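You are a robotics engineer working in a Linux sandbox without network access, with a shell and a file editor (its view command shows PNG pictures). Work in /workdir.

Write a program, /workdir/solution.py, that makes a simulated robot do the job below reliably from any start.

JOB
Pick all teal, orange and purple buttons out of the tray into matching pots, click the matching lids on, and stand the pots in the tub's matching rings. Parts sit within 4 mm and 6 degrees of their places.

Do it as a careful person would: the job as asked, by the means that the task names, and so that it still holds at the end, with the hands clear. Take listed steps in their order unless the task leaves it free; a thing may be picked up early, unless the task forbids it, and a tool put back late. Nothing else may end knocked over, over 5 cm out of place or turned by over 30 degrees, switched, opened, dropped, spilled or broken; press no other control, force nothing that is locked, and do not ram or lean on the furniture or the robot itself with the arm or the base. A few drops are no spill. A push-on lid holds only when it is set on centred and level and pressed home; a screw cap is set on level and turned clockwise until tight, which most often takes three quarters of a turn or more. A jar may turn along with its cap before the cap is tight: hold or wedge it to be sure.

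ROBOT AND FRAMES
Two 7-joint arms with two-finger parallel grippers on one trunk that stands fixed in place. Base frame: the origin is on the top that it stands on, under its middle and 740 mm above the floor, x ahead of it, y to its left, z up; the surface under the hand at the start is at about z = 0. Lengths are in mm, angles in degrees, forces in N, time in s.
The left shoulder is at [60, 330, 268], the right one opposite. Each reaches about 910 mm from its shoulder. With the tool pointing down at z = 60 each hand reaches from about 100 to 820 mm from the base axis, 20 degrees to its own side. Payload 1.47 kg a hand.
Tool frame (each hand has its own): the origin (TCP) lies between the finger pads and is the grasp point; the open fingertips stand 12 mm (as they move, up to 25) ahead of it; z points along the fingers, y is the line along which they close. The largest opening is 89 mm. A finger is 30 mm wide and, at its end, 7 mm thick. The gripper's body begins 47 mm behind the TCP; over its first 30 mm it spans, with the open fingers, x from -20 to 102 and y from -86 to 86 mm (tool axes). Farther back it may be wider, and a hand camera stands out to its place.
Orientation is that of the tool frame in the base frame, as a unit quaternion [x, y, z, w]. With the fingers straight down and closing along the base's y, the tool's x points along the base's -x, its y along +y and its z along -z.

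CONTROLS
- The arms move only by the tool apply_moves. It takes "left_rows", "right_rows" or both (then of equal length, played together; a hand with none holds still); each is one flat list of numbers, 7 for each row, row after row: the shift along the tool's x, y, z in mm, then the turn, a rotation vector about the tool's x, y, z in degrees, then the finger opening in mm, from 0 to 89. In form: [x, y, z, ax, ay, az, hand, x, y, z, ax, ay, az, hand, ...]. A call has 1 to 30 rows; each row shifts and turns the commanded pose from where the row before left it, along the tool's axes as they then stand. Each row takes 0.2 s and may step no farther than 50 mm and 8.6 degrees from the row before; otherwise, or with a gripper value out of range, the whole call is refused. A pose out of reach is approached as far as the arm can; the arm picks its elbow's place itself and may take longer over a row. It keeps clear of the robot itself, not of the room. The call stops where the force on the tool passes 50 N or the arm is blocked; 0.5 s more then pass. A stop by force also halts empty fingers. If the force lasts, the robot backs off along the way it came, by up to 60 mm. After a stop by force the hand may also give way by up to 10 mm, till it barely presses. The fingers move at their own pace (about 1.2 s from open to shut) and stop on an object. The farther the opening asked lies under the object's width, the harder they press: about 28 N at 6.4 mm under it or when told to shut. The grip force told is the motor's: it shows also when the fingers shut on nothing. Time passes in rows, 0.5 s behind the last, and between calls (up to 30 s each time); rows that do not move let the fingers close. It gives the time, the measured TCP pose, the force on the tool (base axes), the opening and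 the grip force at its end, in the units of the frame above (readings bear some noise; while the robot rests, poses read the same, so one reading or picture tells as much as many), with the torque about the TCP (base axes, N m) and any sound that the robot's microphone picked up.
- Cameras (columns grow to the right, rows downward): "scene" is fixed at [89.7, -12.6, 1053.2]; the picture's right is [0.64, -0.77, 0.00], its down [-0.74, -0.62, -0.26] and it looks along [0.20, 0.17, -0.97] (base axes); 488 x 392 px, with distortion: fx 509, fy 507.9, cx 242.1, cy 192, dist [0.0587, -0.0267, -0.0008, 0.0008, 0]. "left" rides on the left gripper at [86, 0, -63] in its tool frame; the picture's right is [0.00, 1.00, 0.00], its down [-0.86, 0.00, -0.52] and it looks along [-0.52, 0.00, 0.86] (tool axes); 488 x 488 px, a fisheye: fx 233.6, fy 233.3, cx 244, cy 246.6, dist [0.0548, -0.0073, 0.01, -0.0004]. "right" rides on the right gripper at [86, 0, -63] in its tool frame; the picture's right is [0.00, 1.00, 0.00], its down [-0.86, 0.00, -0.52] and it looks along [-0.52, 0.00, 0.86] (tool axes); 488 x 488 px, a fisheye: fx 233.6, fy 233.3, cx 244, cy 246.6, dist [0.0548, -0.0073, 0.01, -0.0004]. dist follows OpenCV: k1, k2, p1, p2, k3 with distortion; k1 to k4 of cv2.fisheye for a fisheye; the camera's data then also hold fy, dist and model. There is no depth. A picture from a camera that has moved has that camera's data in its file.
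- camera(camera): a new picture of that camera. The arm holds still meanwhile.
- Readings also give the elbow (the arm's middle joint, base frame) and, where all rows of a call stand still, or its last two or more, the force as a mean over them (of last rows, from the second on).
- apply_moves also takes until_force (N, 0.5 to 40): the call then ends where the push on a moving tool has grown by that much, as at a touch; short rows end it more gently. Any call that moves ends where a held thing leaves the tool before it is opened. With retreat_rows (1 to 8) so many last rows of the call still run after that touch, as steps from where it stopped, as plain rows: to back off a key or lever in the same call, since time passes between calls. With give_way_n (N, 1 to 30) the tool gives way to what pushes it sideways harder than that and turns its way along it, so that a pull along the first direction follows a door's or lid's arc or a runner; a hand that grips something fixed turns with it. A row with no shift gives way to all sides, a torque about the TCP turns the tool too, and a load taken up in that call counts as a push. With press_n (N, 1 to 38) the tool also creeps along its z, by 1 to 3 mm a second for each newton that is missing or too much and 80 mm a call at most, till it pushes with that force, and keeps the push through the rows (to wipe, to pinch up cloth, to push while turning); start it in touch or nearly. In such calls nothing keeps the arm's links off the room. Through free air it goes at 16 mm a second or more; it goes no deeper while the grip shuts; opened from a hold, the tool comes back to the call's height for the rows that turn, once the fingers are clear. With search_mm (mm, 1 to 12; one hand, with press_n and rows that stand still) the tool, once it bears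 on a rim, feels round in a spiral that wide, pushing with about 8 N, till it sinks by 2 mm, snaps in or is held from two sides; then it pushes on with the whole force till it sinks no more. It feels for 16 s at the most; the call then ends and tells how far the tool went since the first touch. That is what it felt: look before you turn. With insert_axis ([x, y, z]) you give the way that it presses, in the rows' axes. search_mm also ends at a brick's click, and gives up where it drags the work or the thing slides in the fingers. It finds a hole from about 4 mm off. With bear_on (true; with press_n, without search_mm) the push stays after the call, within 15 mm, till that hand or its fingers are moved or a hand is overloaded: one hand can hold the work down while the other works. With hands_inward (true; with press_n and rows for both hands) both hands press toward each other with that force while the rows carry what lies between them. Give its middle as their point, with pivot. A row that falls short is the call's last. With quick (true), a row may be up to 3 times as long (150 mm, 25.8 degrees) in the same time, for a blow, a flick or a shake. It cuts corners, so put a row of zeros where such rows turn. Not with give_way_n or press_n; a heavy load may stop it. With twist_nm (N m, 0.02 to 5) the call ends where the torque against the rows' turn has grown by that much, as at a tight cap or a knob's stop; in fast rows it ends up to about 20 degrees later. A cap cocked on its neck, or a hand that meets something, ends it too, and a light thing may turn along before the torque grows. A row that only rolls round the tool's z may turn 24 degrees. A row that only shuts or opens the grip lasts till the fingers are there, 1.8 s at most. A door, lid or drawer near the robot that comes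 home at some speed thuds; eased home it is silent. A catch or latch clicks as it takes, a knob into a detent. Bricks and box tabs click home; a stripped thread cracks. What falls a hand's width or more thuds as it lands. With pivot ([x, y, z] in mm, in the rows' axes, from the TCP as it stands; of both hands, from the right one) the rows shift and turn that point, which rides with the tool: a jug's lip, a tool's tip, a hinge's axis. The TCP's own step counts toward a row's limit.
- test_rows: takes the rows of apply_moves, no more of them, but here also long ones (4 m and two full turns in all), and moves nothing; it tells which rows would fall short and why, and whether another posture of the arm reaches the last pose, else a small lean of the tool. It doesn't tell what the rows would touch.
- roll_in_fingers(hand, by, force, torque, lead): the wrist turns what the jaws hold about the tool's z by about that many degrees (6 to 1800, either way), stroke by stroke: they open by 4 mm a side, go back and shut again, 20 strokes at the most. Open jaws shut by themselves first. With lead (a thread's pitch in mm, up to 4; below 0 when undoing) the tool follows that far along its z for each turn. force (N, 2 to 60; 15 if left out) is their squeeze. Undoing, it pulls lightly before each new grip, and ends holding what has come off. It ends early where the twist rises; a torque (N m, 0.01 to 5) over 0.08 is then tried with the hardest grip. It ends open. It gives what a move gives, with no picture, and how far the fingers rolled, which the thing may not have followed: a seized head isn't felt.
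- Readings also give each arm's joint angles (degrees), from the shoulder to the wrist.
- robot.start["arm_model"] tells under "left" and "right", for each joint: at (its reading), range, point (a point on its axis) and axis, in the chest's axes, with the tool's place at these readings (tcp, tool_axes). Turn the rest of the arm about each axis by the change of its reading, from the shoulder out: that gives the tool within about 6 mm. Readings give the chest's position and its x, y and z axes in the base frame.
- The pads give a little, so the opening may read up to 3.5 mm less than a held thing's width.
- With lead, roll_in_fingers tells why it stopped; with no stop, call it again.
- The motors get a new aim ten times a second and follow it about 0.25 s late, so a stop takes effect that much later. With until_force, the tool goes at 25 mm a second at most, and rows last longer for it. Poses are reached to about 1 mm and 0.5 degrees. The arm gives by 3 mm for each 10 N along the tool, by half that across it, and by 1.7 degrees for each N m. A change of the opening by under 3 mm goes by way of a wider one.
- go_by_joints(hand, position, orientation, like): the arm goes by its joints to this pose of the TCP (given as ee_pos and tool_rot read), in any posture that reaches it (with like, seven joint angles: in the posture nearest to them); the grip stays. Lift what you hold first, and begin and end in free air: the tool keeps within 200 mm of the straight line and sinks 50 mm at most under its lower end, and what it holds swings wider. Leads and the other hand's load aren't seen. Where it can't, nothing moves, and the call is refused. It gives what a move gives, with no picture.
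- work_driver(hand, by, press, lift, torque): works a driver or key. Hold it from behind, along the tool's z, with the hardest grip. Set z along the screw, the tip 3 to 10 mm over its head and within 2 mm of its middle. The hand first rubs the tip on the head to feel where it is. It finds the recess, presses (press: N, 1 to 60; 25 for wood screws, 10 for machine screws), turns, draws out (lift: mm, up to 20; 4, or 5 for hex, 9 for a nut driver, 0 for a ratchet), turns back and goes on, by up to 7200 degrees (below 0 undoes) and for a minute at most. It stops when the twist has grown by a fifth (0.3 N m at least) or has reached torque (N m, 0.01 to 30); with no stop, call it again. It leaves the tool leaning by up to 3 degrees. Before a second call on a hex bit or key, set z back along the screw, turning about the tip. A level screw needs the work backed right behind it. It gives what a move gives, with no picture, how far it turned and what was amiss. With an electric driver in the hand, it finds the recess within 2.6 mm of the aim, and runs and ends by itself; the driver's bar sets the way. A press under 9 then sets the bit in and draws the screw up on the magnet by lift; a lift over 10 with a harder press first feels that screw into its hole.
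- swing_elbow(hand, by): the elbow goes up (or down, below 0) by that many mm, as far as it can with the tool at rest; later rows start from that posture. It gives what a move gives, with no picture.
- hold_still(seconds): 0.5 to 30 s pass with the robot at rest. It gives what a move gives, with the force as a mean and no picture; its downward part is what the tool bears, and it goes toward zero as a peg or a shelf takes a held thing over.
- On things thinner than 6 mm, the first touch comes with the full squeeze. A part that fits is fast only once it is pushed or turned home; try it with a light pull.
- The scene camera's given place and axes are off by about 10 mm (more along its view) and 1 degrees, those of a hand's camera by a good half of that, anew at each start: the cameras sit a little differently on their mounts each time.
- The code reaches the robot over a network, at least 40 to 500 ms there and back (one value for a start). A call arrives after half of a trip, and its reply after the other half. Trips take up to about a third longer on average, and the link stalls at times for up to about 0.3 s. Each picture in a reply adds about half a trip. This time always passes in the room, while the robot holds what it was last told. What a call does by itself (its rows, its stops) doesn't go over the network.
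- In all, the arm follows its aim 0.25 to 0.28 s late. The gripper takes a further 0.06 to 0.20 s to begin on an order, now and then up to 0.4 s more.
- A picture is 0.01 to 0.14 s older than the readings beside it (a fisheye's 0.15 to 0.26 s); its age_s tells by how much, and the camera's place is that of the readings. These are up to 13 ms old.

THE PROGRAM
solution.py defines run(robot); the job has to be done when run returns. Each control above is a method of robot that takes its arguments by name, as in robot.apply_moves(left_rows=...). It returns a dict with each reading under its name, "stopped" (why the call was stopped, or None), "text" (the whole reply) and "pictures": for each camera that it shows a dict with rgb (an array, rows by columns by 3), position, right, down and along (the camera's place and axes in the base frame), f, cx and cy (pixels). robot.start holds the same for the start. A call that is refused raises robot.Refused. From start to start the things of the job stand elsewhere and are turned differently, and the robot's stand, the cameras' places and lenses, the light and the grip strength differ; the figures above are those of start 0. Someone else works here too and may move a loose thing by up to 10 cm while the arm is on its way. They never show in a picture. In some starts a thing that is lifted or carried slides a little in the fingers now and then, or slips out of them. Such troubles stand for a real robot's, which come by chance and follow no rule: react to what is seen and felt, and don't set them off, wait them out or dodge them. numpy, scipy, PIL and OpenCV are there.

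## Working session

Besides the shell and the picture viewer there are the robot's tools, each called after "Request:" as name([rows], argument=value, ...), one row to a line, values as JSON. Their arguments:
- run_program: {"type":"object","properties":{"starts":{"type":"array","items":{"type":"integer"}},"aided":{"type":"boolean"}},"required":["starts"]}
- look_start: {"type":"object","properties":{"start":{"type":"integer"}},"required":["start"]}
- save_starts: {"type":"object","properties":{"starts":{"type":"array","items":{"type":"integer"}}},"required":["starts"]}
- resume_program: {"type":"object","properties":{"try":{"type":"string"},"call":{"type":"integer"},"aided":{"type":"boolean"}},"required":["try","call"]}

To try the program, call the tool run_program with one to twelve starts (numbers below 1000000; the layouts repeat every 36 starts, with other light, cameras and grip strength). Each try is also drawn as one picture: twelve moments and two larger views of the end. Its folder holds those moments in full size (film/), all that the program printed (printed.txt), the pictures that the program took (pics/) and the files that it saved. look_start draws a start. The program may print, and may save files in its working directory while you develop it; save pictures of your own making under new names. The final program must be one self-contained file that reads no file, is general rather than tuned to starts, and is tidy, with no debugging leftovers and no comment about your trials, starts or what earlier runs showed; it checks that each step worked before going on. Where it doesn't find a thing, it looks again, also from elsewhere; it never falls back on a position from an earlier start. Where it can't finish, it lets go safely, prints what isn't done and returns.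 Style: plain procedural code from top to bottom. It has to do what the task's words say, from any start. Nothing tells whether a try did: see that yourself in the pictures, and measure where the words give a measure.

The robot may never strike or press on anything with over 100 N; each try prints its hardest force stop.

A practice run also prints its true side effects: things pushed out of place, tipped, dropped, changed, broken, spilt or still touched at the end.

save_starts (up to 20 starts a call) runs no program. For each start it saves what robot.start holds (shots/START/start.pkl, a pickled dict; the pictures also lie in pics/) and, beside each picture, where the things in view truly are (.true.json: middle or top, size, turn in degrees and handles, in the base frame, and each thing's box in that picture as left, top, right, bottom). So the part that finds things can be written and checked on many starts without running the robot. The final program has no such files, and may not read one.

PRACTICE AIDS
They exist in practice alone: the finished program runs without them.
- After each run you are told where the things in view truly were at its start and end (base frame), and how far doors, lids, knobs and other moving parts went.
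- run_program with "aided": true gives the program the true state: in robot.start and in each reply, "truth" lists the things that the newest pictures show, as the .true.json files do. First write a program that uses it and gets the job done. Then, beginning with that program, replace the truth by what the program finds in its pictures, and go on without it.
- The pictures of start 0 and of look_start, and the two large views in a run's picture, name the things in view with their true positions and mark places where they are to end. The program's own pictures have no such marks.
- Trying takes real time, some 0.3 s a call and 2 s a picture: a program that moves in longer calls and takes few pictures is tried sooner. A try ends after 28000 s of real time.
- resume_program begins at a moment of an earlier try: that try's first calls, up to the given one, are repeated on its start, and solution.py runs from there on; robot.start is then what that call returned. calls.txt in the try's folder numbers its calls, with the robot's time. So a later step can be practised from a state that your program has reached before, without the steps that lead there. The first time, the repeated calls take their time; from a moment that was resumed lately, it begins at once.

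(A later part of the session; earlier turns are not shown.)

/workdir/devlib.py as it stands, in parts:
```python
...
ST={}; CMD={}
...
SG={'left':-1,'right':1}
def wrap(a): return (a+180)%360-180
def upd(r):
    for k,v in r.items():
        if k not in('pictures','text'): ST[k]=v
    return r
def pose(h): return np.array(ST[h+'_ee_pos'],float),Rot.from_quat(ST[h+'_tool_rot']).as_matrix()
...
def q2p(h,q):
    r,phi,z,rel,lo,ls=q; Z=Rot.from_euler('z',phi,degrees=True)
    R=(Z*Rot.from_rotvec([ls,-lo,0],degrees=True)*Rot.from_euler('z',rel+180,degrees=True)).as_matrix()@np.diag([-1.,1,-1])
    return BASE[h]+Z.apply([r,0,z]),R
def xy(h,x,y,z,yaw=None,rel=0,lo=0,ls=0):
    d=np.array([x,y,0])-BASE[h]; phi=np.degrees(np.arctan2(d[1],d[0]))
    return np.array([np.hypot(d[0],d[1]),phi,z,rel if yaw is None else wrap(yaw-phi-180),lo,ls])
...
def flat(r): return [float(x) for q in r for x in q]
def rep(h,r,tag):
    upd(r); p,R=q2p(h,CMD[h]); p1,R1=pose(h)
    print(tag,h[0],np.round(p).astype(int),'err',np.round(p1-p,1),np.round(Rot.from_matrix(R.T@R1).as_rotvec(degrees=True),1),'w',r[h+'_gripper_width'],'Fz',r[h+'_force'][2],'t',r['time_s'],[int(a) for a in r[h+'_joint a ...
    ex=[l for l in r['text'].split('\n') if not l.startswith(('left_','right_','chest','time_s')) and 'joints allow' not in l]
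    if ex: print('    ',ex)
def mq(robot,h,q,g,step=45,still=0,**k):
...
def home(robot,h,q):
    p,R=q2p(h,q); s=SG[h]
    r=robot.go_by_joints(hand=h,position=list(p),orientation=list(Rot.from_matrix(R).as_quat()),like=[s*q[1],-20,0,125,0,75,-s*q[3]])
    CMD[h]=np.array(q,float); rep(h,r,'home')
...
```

```bash
cd /workdir; ls; cat devlib.py; cat cam.py; cat truth.py; cat mont.py; cat solution.py | tail -70; ls runs
```

```text
cam.py
devlib.py
mont.py
pics
runs
shots
solution.py
start0
tmp
truth.py
up.py
import numpy as np, cv2, pickle, os, sys, time, re
from scipy.spatial.transform import Rotation as Rot
ST={}; CMD={}
BASE={'left':np.array([60.,330,0]),'right':np.array([60.,-330,0])}
SG={'left':-1,'right':1}
def wrap(a): return (a+180)%360-180
def upd(r):
    for k,v in r.items():
        if k not in('pictures','text'): ST[k]=v
    return r
def pose(h): return np.array(ST[h+'_ee_pos'],float),Rot.from_quat(ST[h+'_tool_rot']).as_matrix()
# q = r, phi, z, rel, lean outward, lean sideways
def q2p(h,q):
    r,phi,z,rel,lo,ls=q; Z=Rot.from_euler('z',phi,degrees=True)
    R=(Z*Rot.from_rotvec([ls,-lo,0],degrees=True)*Rot.from_euler('z',rel+180,degrees=True)).as_matrix()@np.diag([-1.,1,-1])
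    return BASE[h]+Z.apply([r,0,z]),R
def xy(h,x,y,z,yaw=None,rel=0,lo=0,ls=0):
    d=np.array([x,y,0])-BASE[h]; phi=np.degrees(np.arctan2(d[1],d[0]))
    return np.array([np.hypot(d[0],d[1]),phi,z,rel if yaw is None else wrap(yaw-phi-180),lo,ls])
def rows_q(h,q0,q1,g,step=45,astep=8):
    n=1
    while True:
        P=[q2p(h,q0+(q1-q0)*i/n) for i in range(n+1)]
        rows=[list(a[1].T@(b[0]-a[0]))+list(Rot.from_matrix(a[1].T@b[1]).as_rotvec(degrees=True))+[g] for a,b in zip(P,P[1:])]
        A=np.array(rows)
        if np.linalg.norm(A[:,:3],axis=1).max()<=step+1e-6 and np.linalg.norm(A[:,3:6],axis=1).max()<=astep+1e-6: return rows
        n+=1
def flat(r): return [float(x) for q in r for x in q]
def rep(h,r,tag):
    upd(r); p,R=q2p(h,CMD[h]); p1,R1=pose(h)
    print(tag,h[0],np.round(p).astype(int),'err',np.round(p1-p,1),np.round(Rot.from_matrix(R.T@R1).as_rotvec(degrees=True),1),'w',r[h+'_gripper_width'],'Fz',r[h+'_force'][2],'t',r['time_s'],[int(a) for a in r[h+'_joint angles']],[int(a) for a in r[h+'_elbow']])
    ex=[l for l in r['text'].split('\n') if not l.startswith(('left_','right_','chest','time_s')) and 'joints allow' not in l]
    if ex: print('    ',ex)
def mq(robot,h,q,g,step=45,still=0,**k):
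    q=np.array(q,float); rows=rows_q(h,CMD[h],q,g,step)+[[0]*6+[g]]*still
    t=robot.test_rows(**{h+'_rows':flat(rows_q(h,CMD[h],q,g,100,25))})['text']
    if 'every row' not in t: print('SKIP',h,q,t); return None
    for i in range(0,len(rows),30):
        r=upd(robot.apply_moves(**{h+'_rows':flat(rows[i:i+30])},**k))
    CMD[h]=q; rep(h,r,'mq')
    if r['stopped']:
        p,R=pose(h); n=xy(h,*p); CMD[h][:3]=n[:3]
    return r
def home(robot,h,q):
    p,R=q2p(h,q); s=SG[h]
    r=robot.go_by_joints(hand=h,position=list(p),orientation=list(Rot.from_matrix(R).as_quat()),like=[s*q[1],-20,0,125,0,75,-s*q[3]])
    CMD[h]=np.array(q,float); rep(h,r,'home')
def short(t):
    m=re.search(r'\(row (\d+): ([^;]*)',t); return (int(m[1]),m[2][:24]) if m else (99,'')
import numpy as np, cv2, json
def loadpic(base):
    p=json.load(open(base+'.json'))
    for k in('position','right','down','along','dist'): p[k]=np.array(p[k],float)
    p['rgb']=cv2.imread(base+'.png')[:,:,::-1].copy(); return p
def proj(p,X):
    X=np.asarray(X,float); d=X-p['position']; x,y,z=d@p['right'],d@p['down'],d@p['along']; k=p['dist']
    if p['model']=='fisheye':
        r=np.hypot(x,y)+1e-9; t=np.arctan2(r,z); t2=t*t; s=t*(1+t2*(k[0]+t2*(k[1]+t2*(k[2]+t2*k[3]))))/r
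        u,v=x*s,y*s
    else:
        z=np.maximum(z,1); x,y=x/z,y/z; r2=np.minimum(x*x+y*y,1.0); s=1+r2*(k[0]+r2*(k[1]+r2*k[4]))
        u=x*s+2*k[2]*x*y+k[3]*(r2+2*x*x); v=y*s+k[2]*(r2+2*y*y)+2*k[3]*x*y
    return np.stack([p['cx']+p['f']*u,p['cy']+p['fy']*v],-1)
def ray(p,uv):
    uv=np.asarray(uv,float).reshape(-1,1,2); K=np.array([[p['f'],0,p['cx']],[0,p['fy'],p['cy']],[0,0,1]])
    n=(cv2.fisheye.undistortPoints(uv,K,p['dist']) if p['model']=='fisheye' else cv2.undistortPoints(uv,K,p['dist']))[:,0]
    d=n[:,:1]*p['right']+n[:,1:]*p['down']+p['along']; return d/np.linalg.norm(d,axis=1,keepdims=True)
def onz(p,uv,z):
    d=ray(p,uv); return p['position']+d*((z-p['position'][2])/d[:,2:])
def topdown(p,x0,x1,y0,y1,z,res):
    X,Y=np.meshgrid(np.arange(x1,x0,-res),np.arange(y1,y0,-res),indexing='ij')
    uv=proj(p,np.stack([X,Y,X*0+z],-1)).astype(np.float32)
    return cv2.remap(p['rgb'],uv[...,0],uv[...,1],cv2.INTER_LINEAR)
def tri(ps,uvs):
    A=np.zeros((3,3));b=np.zeros(3)
    for p,uv in zip(ps,uvs):
        d=ray(p,uv)[0]; M=np.eye(3)-np.outer(d,d); A+=M; b+=M@p['position']
    return np.linalg.solve(A,b)
import json,pickle,numpy as np
def things(s):
    T={}
    for c in ['scene','left','right']:
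        for t in json.load(open(f'/workdir/shots/{s}/pics/000_{c}.true.json'))['things']:
            T[(t['name'],tuple(t['centre']))]=t
    return list(T.values())
def start(s): return pickle.load(open(f'/workdir/shots/{s}/start.pkl','rb'))
import sys,cv2,numpy as np
# mont.py out cols scale files...
out,cols,sc=sys.argv[1],int(sys.argv[2]),float(sys.argv[3])
ims=[]
for f in sys.argv[4:]:
    im=cv2.imread(f); im=cv2.resize(im,(int(488*sc),int(488*sc*im.shape[0]/im.shape[1])),interpolation=cv2.INTER_CUBIC if sc>1 else cv2.INTER_AREA)
    c=np.zeros((int(488*sc),int(488*sc),3),np.uint8); c[:im.shape[0]]=im[:c.shape[0]]
    cv2.putText(c,f.split('/')[-1][:-4],(3,15),0,0.5,(0,255,255),1); ims.append(c)
while len(ims)%cols: ims.append(ims[0]*0)
cv2.imwrite(out,np.vstack([np.hstack(ims[i:i+cols]) for i in range(0,len(ims),cols)]))
import numpy as np, cv2, pickle, os, sys, time, re
from scipy.spatial.transform import Rotation as Rot
ST={}; CMD={}
BASE={'left':np.array([60.,330,0]),'right':np.array([60.,-330,0])}
SG={'left':-1,'right':1}
def wrap(a): return (a+180)%360-180
def upd(r):
    for k,v in r.items():
        if k not in('pictures','text'): ST[k]=v
    return r
def pose(h): return np.array(ST[h+'_ee_pos'],float),Rot.from_quat(ST[h+'_tool_rot']).as_matrix()
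# q = r, phi, z, rel, lean outward, lean sideways
def q2p(h,q):
    r,phi,z,rel,lo,ls=q; Z=Rot.from_euler('z',phi,degrees=True)
    R=(Z*Rot.from_rotvec([ls,-lo,0],degrees=True)*Rot.from_euler('z',rel+180,degrees=True)).as_matrix()@np.diag([-1.,1,-1])
    return BASE[h]+Z.apply([r,0,z]),R
def xy(h,x,y,z,yaw=None,rel=0,lo=0,ls=0):
    d=np.array([x,y,0])-BASE[h]; phi=np.degrees(np.arctan2(d[1],d[0]))
    return np.array([np.hypot(d[0],d[1]),phi,z,rel if yaw is None else wrap(yaw-phi-180),lo,ls])
def rows_q(h,q0,q1,g,step=45,astep=8):
    n=1
    while True:
        P=[q2p(h,q0+(q1-q0)*i/n) for i in range(n+1)]
        rows=[list(a[1].T@(b[0]-a[0]))+list(Rot.from_matrix(a[1].T@b[1]).as_rotvec(degrees=True))+[g] for a,b in zip(P,P[1:])]
        A=np.array(rows)
        if np.linalg.norm(A[:,:3],axis=1).max()<=step+1e-6 and np.linalg.norm(A[:,3:6],axis=1).max()<=astep+1e-6: return rows
        n+=1
def flat(r): return [float(x) for q in r for x in q]
def rep(h,r,tag):
    upd(r); p,R=q2p(h,CMD[h]); p1,R1=pose(h)
    print(tag,h[0],np.round(p).astype(int),'err',np.round(p1-p,1),np.round(Rot.from_matrix(R.T@R1).as_rotvec(degrees=True),1),'w',r[h+'_gripper_width'],'Fz',r[h+'_force'][2],'t',r['time_s'],[int(a) for a in r[h+'_joint angles']],[int(a) for a in r[h+'_elbow']])
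    ex=[l for l in r['text'].split('\n') if not l.startswith(('left_','right_','chest','time_s')) and 'joints allow' not in l]
    if ex: print('    ',ex)
def mq(robot,h,q,g,step=45,still=0,**k):
    q=np.array(q,float); rows=rows_q(h,CMD[h],q,g,step)+[[0]*6+[g]]*still
    t=robot.test_rows(**{h+'_rows':flat(rows_q(h,CMD[h],q,g,100,25))})['text']
    if 'every row' not in t: print('SKIP',h,q,t); return None
    for i in range(0,len(rows),30):
        r=upd(robot.apply_moves(**{h+'_rows':flat(rows[i:i+30])},**k))
    CMD[h]=q; rep(h,r,'mq')
    if r['stopped']:
        p,R=pose(h); n=xy(h,*p); CMD[h][:3]=n[:3]
    return r
def home(robot,h,q):
    p,R=q2p(h,q); s=SG[h]
    r=robot.go_by_joints(hand=h,position=list(p),orientation=list(Rot.from_matrix(R).as_quat()),like=[s*q[1],-20,0,125,0,75,-s*q[3]])
    CMD[h]=np.array(q,float); rep(h,r,'home')
def short(t):
    m=re.search(r'\(row (\d+): ([^;]*)',t); return (int(m[1]),m[2][:24]) if m else (99,'')
sys.stdout=open('log.txt','w')
VIEWS={'right':[(430,0,230,0),(330,60,200,100),(330,40,230,170),(480,-190,230,-120),(480,-220,250,-10)],
'left':[(420,380,230,-25),(330,430,200,-100),(300,300,230,180),(270,60,230,150),(300,-60,220,-110),(330,170,170,75),(400,130,230,20)]}
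PARK={'left':[300,70,330,0,0,0],'right':[300,-5,400,0,0,0]}
def run(robot):
    upd(robot.start)
    for h in('left','right'):
        p,R=pose(h); q=xy(h,*p,yaw=0); q[3]=abs(q[3])*np.sign(-SG[h]*ST[h+'_joint angles'][6]); CMD[h]=q
        q=q.copy(); q[0]=min(q[0],440) if h=='left' or q[1]<0 else 440; q[2]=330; mq(robot,h,q,89)
        q=CMD[h].copy(); q[3]=np.sign(q[3])*110; home(robot,h,q)
    mq(robot,'left',PARK['left'],89)
    for h in('right','left'):
        for x,y,z,yaw in VIEWS[h]:
            mq(robot,h,xy(h,x,y,z,yaw=yaw),89,still=1); robot.camera(camera=h)
        if h=='right':
            home(robot,h,[430,-5,380,60,0,0]); mq(robot,h,PARK[h],89)
    sys.stdout.flush()
003_start2
004_start0
005_start0
006_start0
007_start0
007_start18
007_start2
007_start24
008_start18
009_start0
009_start12
009_start16
009_start2
009_start22
009_start24
009_start26
009_start30
009_start32
009_start33
009_start6
009_start9
```

View /workdir/start0/pics/000_scene.png

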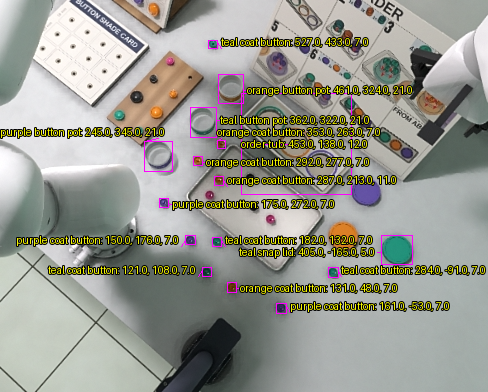

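```bash
cd /workdir; ls runs/009_start0/pics | head -50; python mont.py tmp/m.png 4 1 $(ls runs/009_start0/pics/0*_{left,right}.png | grep -v 000_ | sort); grep -l SKIP runs/009*/log.txt; cat runs/009_start0/log.txt | cut -c1-200
```

```text
000_left.json
000_left.png
000_right.json
000_right.png
000_scene.json
000_scene.png
013_right.json
013_right.png
018_right.json
018_right.png
021_right.json
021_right.png
025_right.json
025_right.png
029_right.json
029_right.png
036_left.json
036_left.png
040_left.json
040_left.png
043_left.json
043_left.png
047_left.json
047_left.png
050_left.json
050_left.png
054_left.json
054_left.png
057_left.json
057_left.png
mq l [406 485 330] err [0.9 1.1 1.1] [ 0.  0. -0.] w 88.8 Fz -0.2 t 1.0 [-42, -19, 15, 119, 5, 80, 151] [31, 283, 559]
home l [406 485 330] err [ 0.  -0.4 -0.4] [0.  0.  0.2] w 88.8 Fz -0.6 t 2.8 [-24, -19, 0, 119, 0, 79, 109] [18, 310, 563]
mq r [ 436 -102  330] err [ 0.8 -0.7 -1.8] [-0.1 -0.1 -0. ] w 88.8 Fz -0.1 t 4.4 [-2, -9, 30, 108, 4, 78, -152] [60, -305, 562]
home r [ 436 -102  330] err [-0.4 -0.2  0. ] [ 0.1 -0.1  0.2] w 88.8 Fz -0.5 t 6.2 [31, -7, 0, 108, 0, 79, -109] [70, -321, 565]
mq l [163 612 330] err [ 0.2 -2.8 -1.3] [ 0.1 -0.2  0.1] w 88.8 Fz 0.3 t 9.2 [-25, -43, -29, 130, -19, 88, 22] [-103, 283, 511]
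mq r [430   0 230] err [-1.7  0.5 -1.2] [ 0.  -0.2 -0.2] w 88.8 Fz 0.0 t 11.3 [36, 4, 5, 111, 0, 63, -137] [116, -280, 556]
mq r [330  60 200] err [-0.3  0.4 -0.3] [0.1 0.1 0. ] w 88.8 Fz 0.4 t 20.1 [47, 2, 8, 118, 0, 58, 135] [100, -276, 560]
mq r [330  40 230] err [0.4 0.2 1. ] [ 0.1 -0.  -0. ] w 88.8 Fz -0.1 t 23.4 [45, -2, 8, 118, 0, 63, 63] [82, -295, 564]
mq r [ 480 -190  230] err [2.3 0.8 0.1] [-0.1  0.1 -0. ] w 88.8 Fz 0.6 t 26.6 [29, -4, -10, 121, -1, 62, -40] [88, -324, 561]
mq r [ 480 -220  250] err [ 0.3  0.4 -0.1] [-0.2  0.  -0.2] w 88.8 Fz -0.3 t 30.8 [32, -7, -16, 121, -2, 65, -153] [76, -338, 564]
home r [ 488 -367  380] err [-0.2  0.1  0.2] [-0.1  0.1  0.2] w 88.8 Fz 0.5 t 33.8 [-2, -8, -2, 101, 0, 87, -59] [68, -329, 564]
mq r [ 359 -356  400] err [-0.5  0.8 -0.1] [-0.1 -0.1  0. ] w 88.8 Fz 0.6 t 36.5 [-13, -32, 5, 117, 2, 94, -3] [-48, -300, 542]
mq l [420 380 230] err [0.1 0.2 0.4] [-0.2  0.   0.1] w 88.8 Fz -0.1 t 39.8 [-25, -21, 16, 137, 6, 63, 141] [12, 290, 559]
mq l [330 430 200] err [ 0.   0.2 -0.4] [-0.1  0.1  0.1] w 88.8 Fz 0.2 t 43.2 [-15, -35, -4, 153, -2, 62, 62] [-66, 300, 537]
mq l [300 300 230] err [-0.4  0.7  2.1] [ 0.   0.1 -0.1] w 88.8 Fz 0.6 t 46.6 [13, -49, -5, 155, -4, 73, 11] [-119, 377, 498]
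mq l [270  60 230] err [-2.8 -1.2  1.6] [-0.  -0.1  0. ] w 88.8 Fz -0.1 t 49.5 [34, -26, 16, 140, 7, 65, 15] [-19, 362, 553]
mq l [300 -60 220] err [-0.3  0.  -1. ] [0.  0.  0.1] w 88.8 Fz -0.5 t 53.6 [21, -2, 37, 120, 1, 61, 127] [79, 285, 561]
mq l [330 170 170] err [ 0.4 -1.3 -2.6] [ 0.2 -0.  -0.2] w 88.8 Fz 0.6 t 59.4 [33, -26, -2, 152, -1, 53, -72] [-7, 380, 554]
mq l [400 130 230] err [ 0.4  1.3 -1.7] [ 0.1  0.  -0.1] w 88.8 Fz -0.2 t 62.2 [42, -14, -11, 131, -3, 62, -127] [50, 354, 566]
```

View /workdir/tmp/m.png

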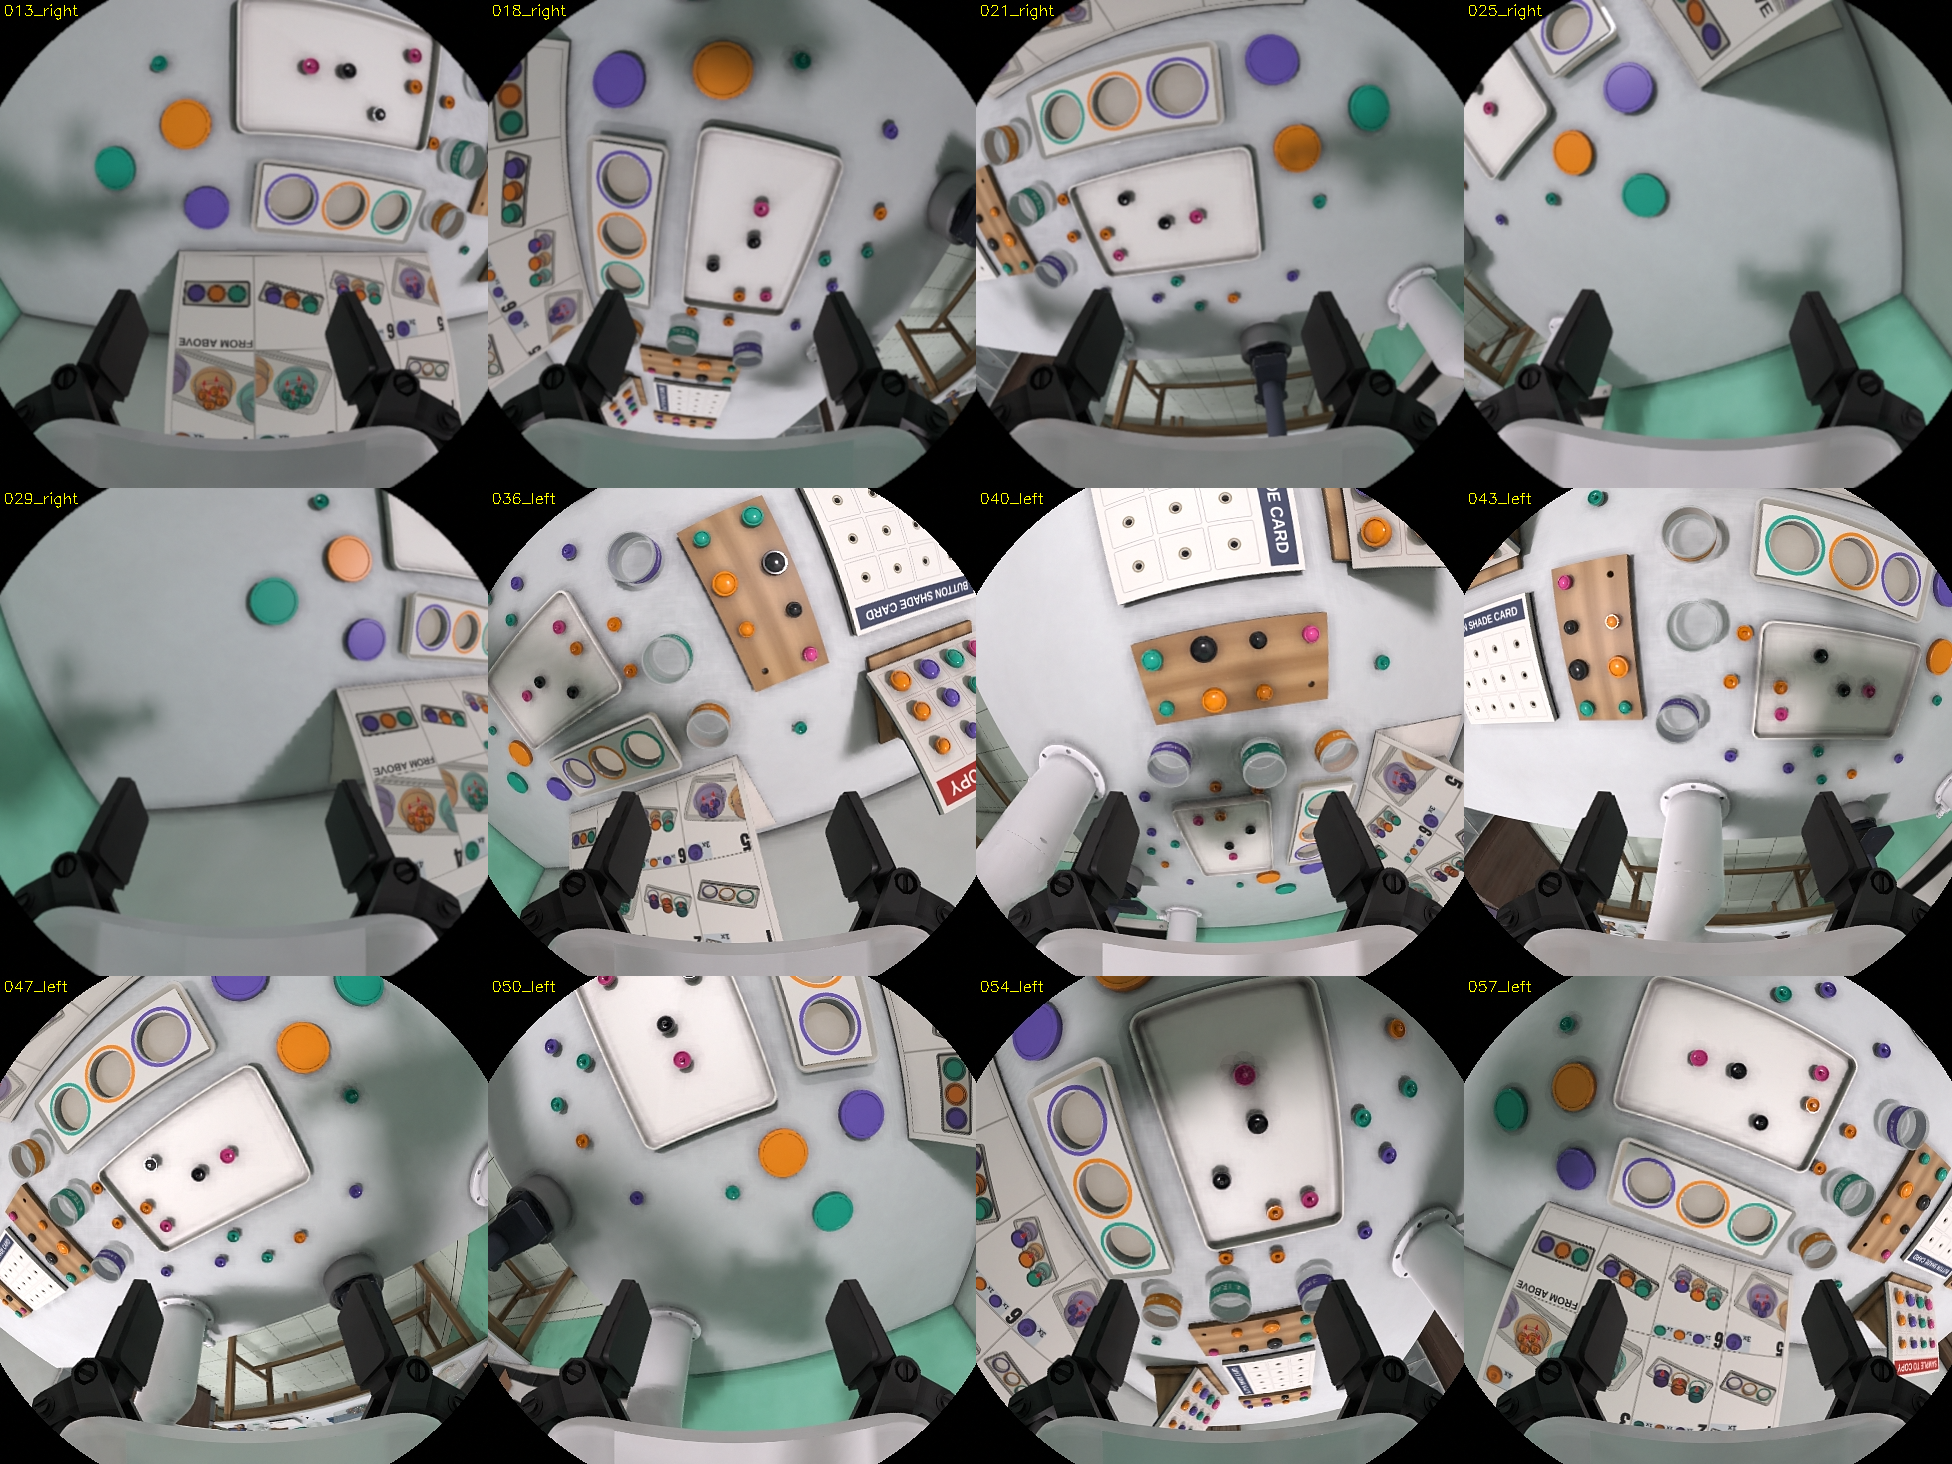

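```bash
cd /workdir; python -c "
import json
d=json.load(open('shots/0/pics/000_scene.true.json'))
print({k:v for k,v in d.items() if k!='things'})
for t in d['things']: print(t)
"; cat runs/009_start0/pics/013_right.json; ls runs/009_start0; head -c 1500 runs/009_start0/calls.txt
```

```text
{'time_s': 0.0}
{'name': 'order tub', 'centre': [453.0, 138.0, 12.0], 'size': [244.0, 98.0, 24.0], 'yaw': -94.0, 'tilt': 0, 'foot_top_z': [0.0, 24.0], 'box': [241, 93, 351, 194]}
{'name': 'teal button pot', 'centre': [362.0, 322.0, 21.0], 'size': [54.0, 54.0, 42.0], 'yaw': 1.0, 'tilt': 0, 'foot_top_z': [0.0, 42.0], 'box': [190, 107, 216, 137]}
{'name': 'teal coat button', 'centre': [527.0, 433.0, 7.0], 'size': [19.0, 19.0, 14.0], 'yaw': 89.0, 'tilt': 0, 'foot_top_z': [0.0, 15.0], 'box': [208, 40, 217, 48]}
{'name': 'teal coat button', 'centre': [284.0, -91.0, 7.0], 'size': [19.0, 19.0, 14.0], 'yaw': 112.0, 'tilt': 0, 'foot_top_z': [0.0, 15.0], 'box': [328, 267, 338, 277]}
{'name': 'teal coat button', 'centre': [182.0, 132.0, 7.0], 'size': [19.0, 19.0, 14.0], 'yaw': -171.0, 'tilt': 0, 'foot_top_z': [0.0, 15.0], 'box': [212, 237, 221, 246]}
{'name': 'teal coat button', 'centre': [121.0, 108.0, 7.0], 'size': [19.0, 19.0, 14.0], 'yaw': 119.0, 'tilt': 0, 'foot_top_z': [0.0, 15.0], 'box': [202, 267, 211, 276]}
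{'name': 'orange button pot', 'centre': [461.0, 324.0, 21.0], 'size': [54.0, 54.0, 42.0], 'yaw': -89.0, 'tilt': 0, 'foot_top_z': [0.0, 42.0], 'box': [218, 74, 243, 103]}
{'name': 'orange coat button', 'centre': [287.0, 213.0, 11.0], 'size': [19.0, 19.0, 14.0], 'yaw': 65.0, 'tilt': 0, 'foot_top_z': [4.0, 19.0], 'box': [214, 176, 223, 185]}
{'name': 'orange coat button', 'centre': [292.0, 277.0, 7.0], 'size': [19.0, 19.0, 14.0], 'yaw': 124.0, 'tilt': 0, 'foot_top_z': [0.0, 15.0], 'box': [193, 156, 202, 165]}
{'name': 'orange coat button', 'centre': [353.0, 263.0, 7.0], 'size': [19.0, 19.0, 14.0], 'yaw': -101.0, 'tilt': 0, 'foot_top_z': [0.0, 15.0], 'box': [217, 140, 225, 148]}
{'name': 'orange coat button', 'centre': [131.0, 48.0, 7.0], 'size': [19.0, 19.0, 14.0], 'yaw': -24.0, 'tilt': 0, 'foot_top_z': [0.0, 15.0], 'box': [227, 282, 236, 292]}
{'name': 'purple button pot', 'centre': [245.0, 345.0, 21.0], 'size': [54.0, 54.0, 42.0], 'yaw': -68.0, 'tilt': 0, 'foot_top_z': [0.0, 42.0], 'box': [144, 141, 172, 171]}
{'name': 'purple coat button', 'centre': [150.0, 176.0, 7.0], 'size': [19.0, 19.0, 14.0], 'yaw': 168.0, 'tilt': 0, 'foot_top_z': [0.0, 15.0], 'box': [185, 235, 195, 244]}
{'name': 'purple coat button', 'centre': [175.0, 272.0, 7.0], 'size': [19.0, 19.0, 14.0], 'yaw': -152.0, 'tilt': 0, 'foot_top_z': [0.0, 15.0], 'box': [159, 198, 168, 207]}
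{'name': 'purple coat button', 'centre': [161.0, -53.0, 7.0], 'size': [19.0, 19.0, 14.0], 'yaw': 8.0, 'tilt': 0, 'foot_top_z': [0.0, 15.0], 'box': [276, 303, 286, 313]}
{'name': 'teal snap lid', 'centre': [405.0, -165.0, 5.0], 'size': [59.0, 59.0, 10.0], 'yaw': 141.0, 'tilt': 0, 'foot_top_z': [0.0, 11.0], 'box': [381, 235, 412, 264]}
{"position": [341.6, 0.2, 292.1], "right": [-0.0023, 1.0, 0.0005], "down": [0.8541, 0.0018, 0.5202], "along": [0.5202, 0.0016, -0.8541], "f": 233.6, "cx": 244.0, "cy": 246.6, "fy": 233.3, "dist": [0.0548, -0.0073, 0.01, -0.0004], "model": "fisheye", "age_s": 0.186}calls.txt
film
film.png
log.txt
pics
printed.txt
solution.py
1 0.1 s test_rows
2 1.0 s apply_moves
3 2.8 s go_by_joints
4 3.0 s test_rows
5 4.4 s apply_moves
6 6.2 s go_by_joints
7 6.4 s test_rows
8 9.2 s apply_moves
9 9.4 s test_rows
10 11.3 s apply_moves
11 11.5 s camera
12 11.8 s test_rows
13 18.6 s apply_moves
14 20.1 s apply_moves
15 20.3 s camera
16 20.6 s test_rows
17 23.4 s apply_moves
18 23.6 s camera
19 23.9 s test_rows
20 26.6 s apply_moves
21 26.8 s camera
22 27.1 s test_rows
23 30.8 s apply_moves
24 31.0 s camera
25 33.8 s go_by_joints
26 34.0 s test_rows
27 36.5 s apply_moves
28 36.7 s test_rows
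29 39.8 s apply_moves
30 40.0 s camera
31 40.3 s test_rows
32 43.2 s apply_moves
33 43.4 s camera
34 43.7 s test_rows
35 46.6 s apply_moves
36 46.8 s camera
37 47.1 s test_rows
38 49.5 s apply_moves
39 49.7 s camera
40 50.0 s test_rows
41 53.6 s apply_moves
42 53.8 s camera
43 54.1 s test_rows
44 59.4 s apply_moves
45 59.6 s camera
46 59.9 s test_rows
47 62.2 s apply_moves
48 62.4 s camera
```

```bash
cd /workdir; cat >> devlib.py <<'EOF'
def mv(robot,h,d,g,n=1,still=0,**k):
    # straight base-frame shift
    p,R=q2p(h,CMD[h]); d=np.array(d,float); n=max(n,int(np.ceil(np.linalg.norm(d)/45)))
    rows=[list(R.T@d/n)+[0,0,0,g]]*n+[[0]*6+[g]]*still
    r=upd(robot.apply_moves(**{h+'_rows':flat(rows)},**k))
    q=CMD[h]; yaw=q[3]+q[1]+180; p=p+d
    if r['stopped'] or k: p=pose(h)[0]
    q2=xy(h,*p,yaw=yaw); q2[3]=q[3]+wrap(q2[3]-q[3]); CMD[h]=q2; rep(h,r,'mv'); return r
def fix(robot,h,p,g):
    for i in range(3):
        e=np.array(p)-pose(h)[0]
        if np.linalg.norm(e)<0.8: break
        mv(robot,h,e,g,still=1)
def grip(robot,h,g):
    r=upd(robot.apply_moves(**{h+'_rows':[0,0,0,0,0,0,g]})); rep(h,r,'grip'); print('   gf',r[h+'_gripper_force']); return r
def begin(robot):
    upd(robot.start)
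    for h in('left','right'):
        p,R=pose(h); q=xy(h,*p,yaw=0); q[3]=abs(q[3])*np.sign(-SG[h]*ST[h+'_joint angles'][6]); CMD[h]=q
        q=q.copy(); q[0]=min(q[0],440) if h=='left' or q[1]<0 else 440; q[2]=330; mq(robot,h,q,89)
        q=CMD[h].copy(); q[3]=np.sign(q[3])*110; home(robot,h,q)
    home(robot,'right',[430,-5,380,60,0,0]); mq(robot,'right',[300,-5,400,0,0,0],89)
def tr(r,key):
    for t in r.get('truth',[]):
        if key in t['name']: print('      T',t['name'],t['centre'],t['tilt'],t['foot_top_z'])
EOF
cat > exp1.py <<'EOF'
sys.stdout=open('log.txt','w')
def run(robot):
    begin(robot); h='left'
    pot=np.array([362,322.])
    B=[(284,-91),(182,132),(121,108),(527,433)]
    for i,b in enumerate(B):
        q=xy(h,*b,110,rel=0); mq(robot,h,q,34)
        mv(robot,h,[0,0,-55],34,still=1); fix(robot,h,[*b,55],34); robot.camera(camera=h)
        mv(robot,h,[0,0,26.5-pose(h)[0][2]],34,n=2,still=1); 
        grip(robot,h,0); robot.camera(camera=h)
        mv(robot,h,[0,0,80],0)
        s=pot+13.5*np.array([np.cos(i*np.pi/2+.8),np.sin(i*np.pi/2+.8)])
        mq(robot,h,xy(h,*s,106,rel=0),0)
        mv(robot,h,[0,0,-34],0,still=1); fix(robot,h,[*s,71],0); robot.camera(camera=h)
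        grip(robot,h,34); mv(robot,h,[0,0,50],34,still=1); r=robot.camera(camera=h); tr(r,'teal')
    sys.stdout.flush()
EOF
cat devlib.py exp1.py > solution.py
```

```text
(no output)
```

Request:
run_program(starts=[0], aided=true)

```text
start 0: the program ran to its end; ended at 102 s after 88 calls; force stops 0; side effects: none; picture: runs/010_start0/film.png
truly, at the start (base frame, mm): order tub middle [453.0, 138.0, 12.0], turned -94.0 degrees; teal button pot middle [362.0, 322.0, 21.0], turned 1.0 degrees; teal coat button middle [527.0, 433.0, 7.0], turned 89.0 degrees; teal coat button middle [284.0, -91.0, 7.0], turned 112.0 degrees; teal coat button middle [182.0, 132.0, 7.0], turned -171.0 degrees; teal coat button middle [121.0, 108.0, 7.0], turned 119.0 degrees; orange button pot middle [461.0, 324.0, 21.0], turned -89.0 degrees; orange coat button middle [287.0, 213.0, 11.0], turned 65.0 degrees; orange coat button middle [292.0, 277.0, 7.0], turned 124.0 degrees; orange coat button middle [353.0, 263.0, 7.0], turned -101.0 degrees; orange coat button middle [131.0, 48.0, 7.0], turned -24.0 degrees; purple button pot middle [245.0, 345.0, 21.0], turned -68.0 degrees; purple coat button middle [150.0, 176.0, 7.0], turned 168.0 degrees; purple coat button middle [175.0, 272.0, 7.0], turned -152.0 degrees; purple coat button middle [161.0, -53.0, 7.0], turned 8.0 degrees; teal snap lid middle [405.0, -165.0, 5.0], turned 141.0 degrees
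truly, at the end (base frame, mm): order tub middle [453.0, 138.0, 12.0], turned -94.0 degrees; teal button pot middle [363.0, 323.0, 21.0], turned 1.0 degrees; teal coat button middle [375.0, 315.0, 13.0], turned 104.0 degrees; teal coat button middle [349.0, 329.0, 10.0], turned 19.0 degrees; teal coat button middle [370.0, 334.0, 10.0], turned -140.0 degrees; teal coat button middle [358.0, 308.0, 10.0], turned -143.0 degrees; orange button pot middle [461.0, 324.0, 21.0], turned -89.0 degrees; orange coat button middle [288.0, 213.0, 11.0], turned 65.0 degrees; orange coat button middle [292.0, 277.0, 7.0], turned 124.0 degrees; orange coat button middle [353.0, 263.0, 7.0], turned -101.0 degrees; orange coat button middle [131.0, 48.0, 7.0], turned -24.0 degrees; purple button pot middle [245.0, 345.0, 21.0], turned -68.0 degrees; purple coat button middle [150.0, 176.0, 7.0], turned 168.0 degrees; purple coat button middle [175.0, 272.0, 7.0], turned -152.0 degrees; purple coat button middle [161.0, -53.0, 7.0], turned 8.0 degrees; teal snap lid middle [405.0, -165.0, 5.0], turned 141.0 degrees
```

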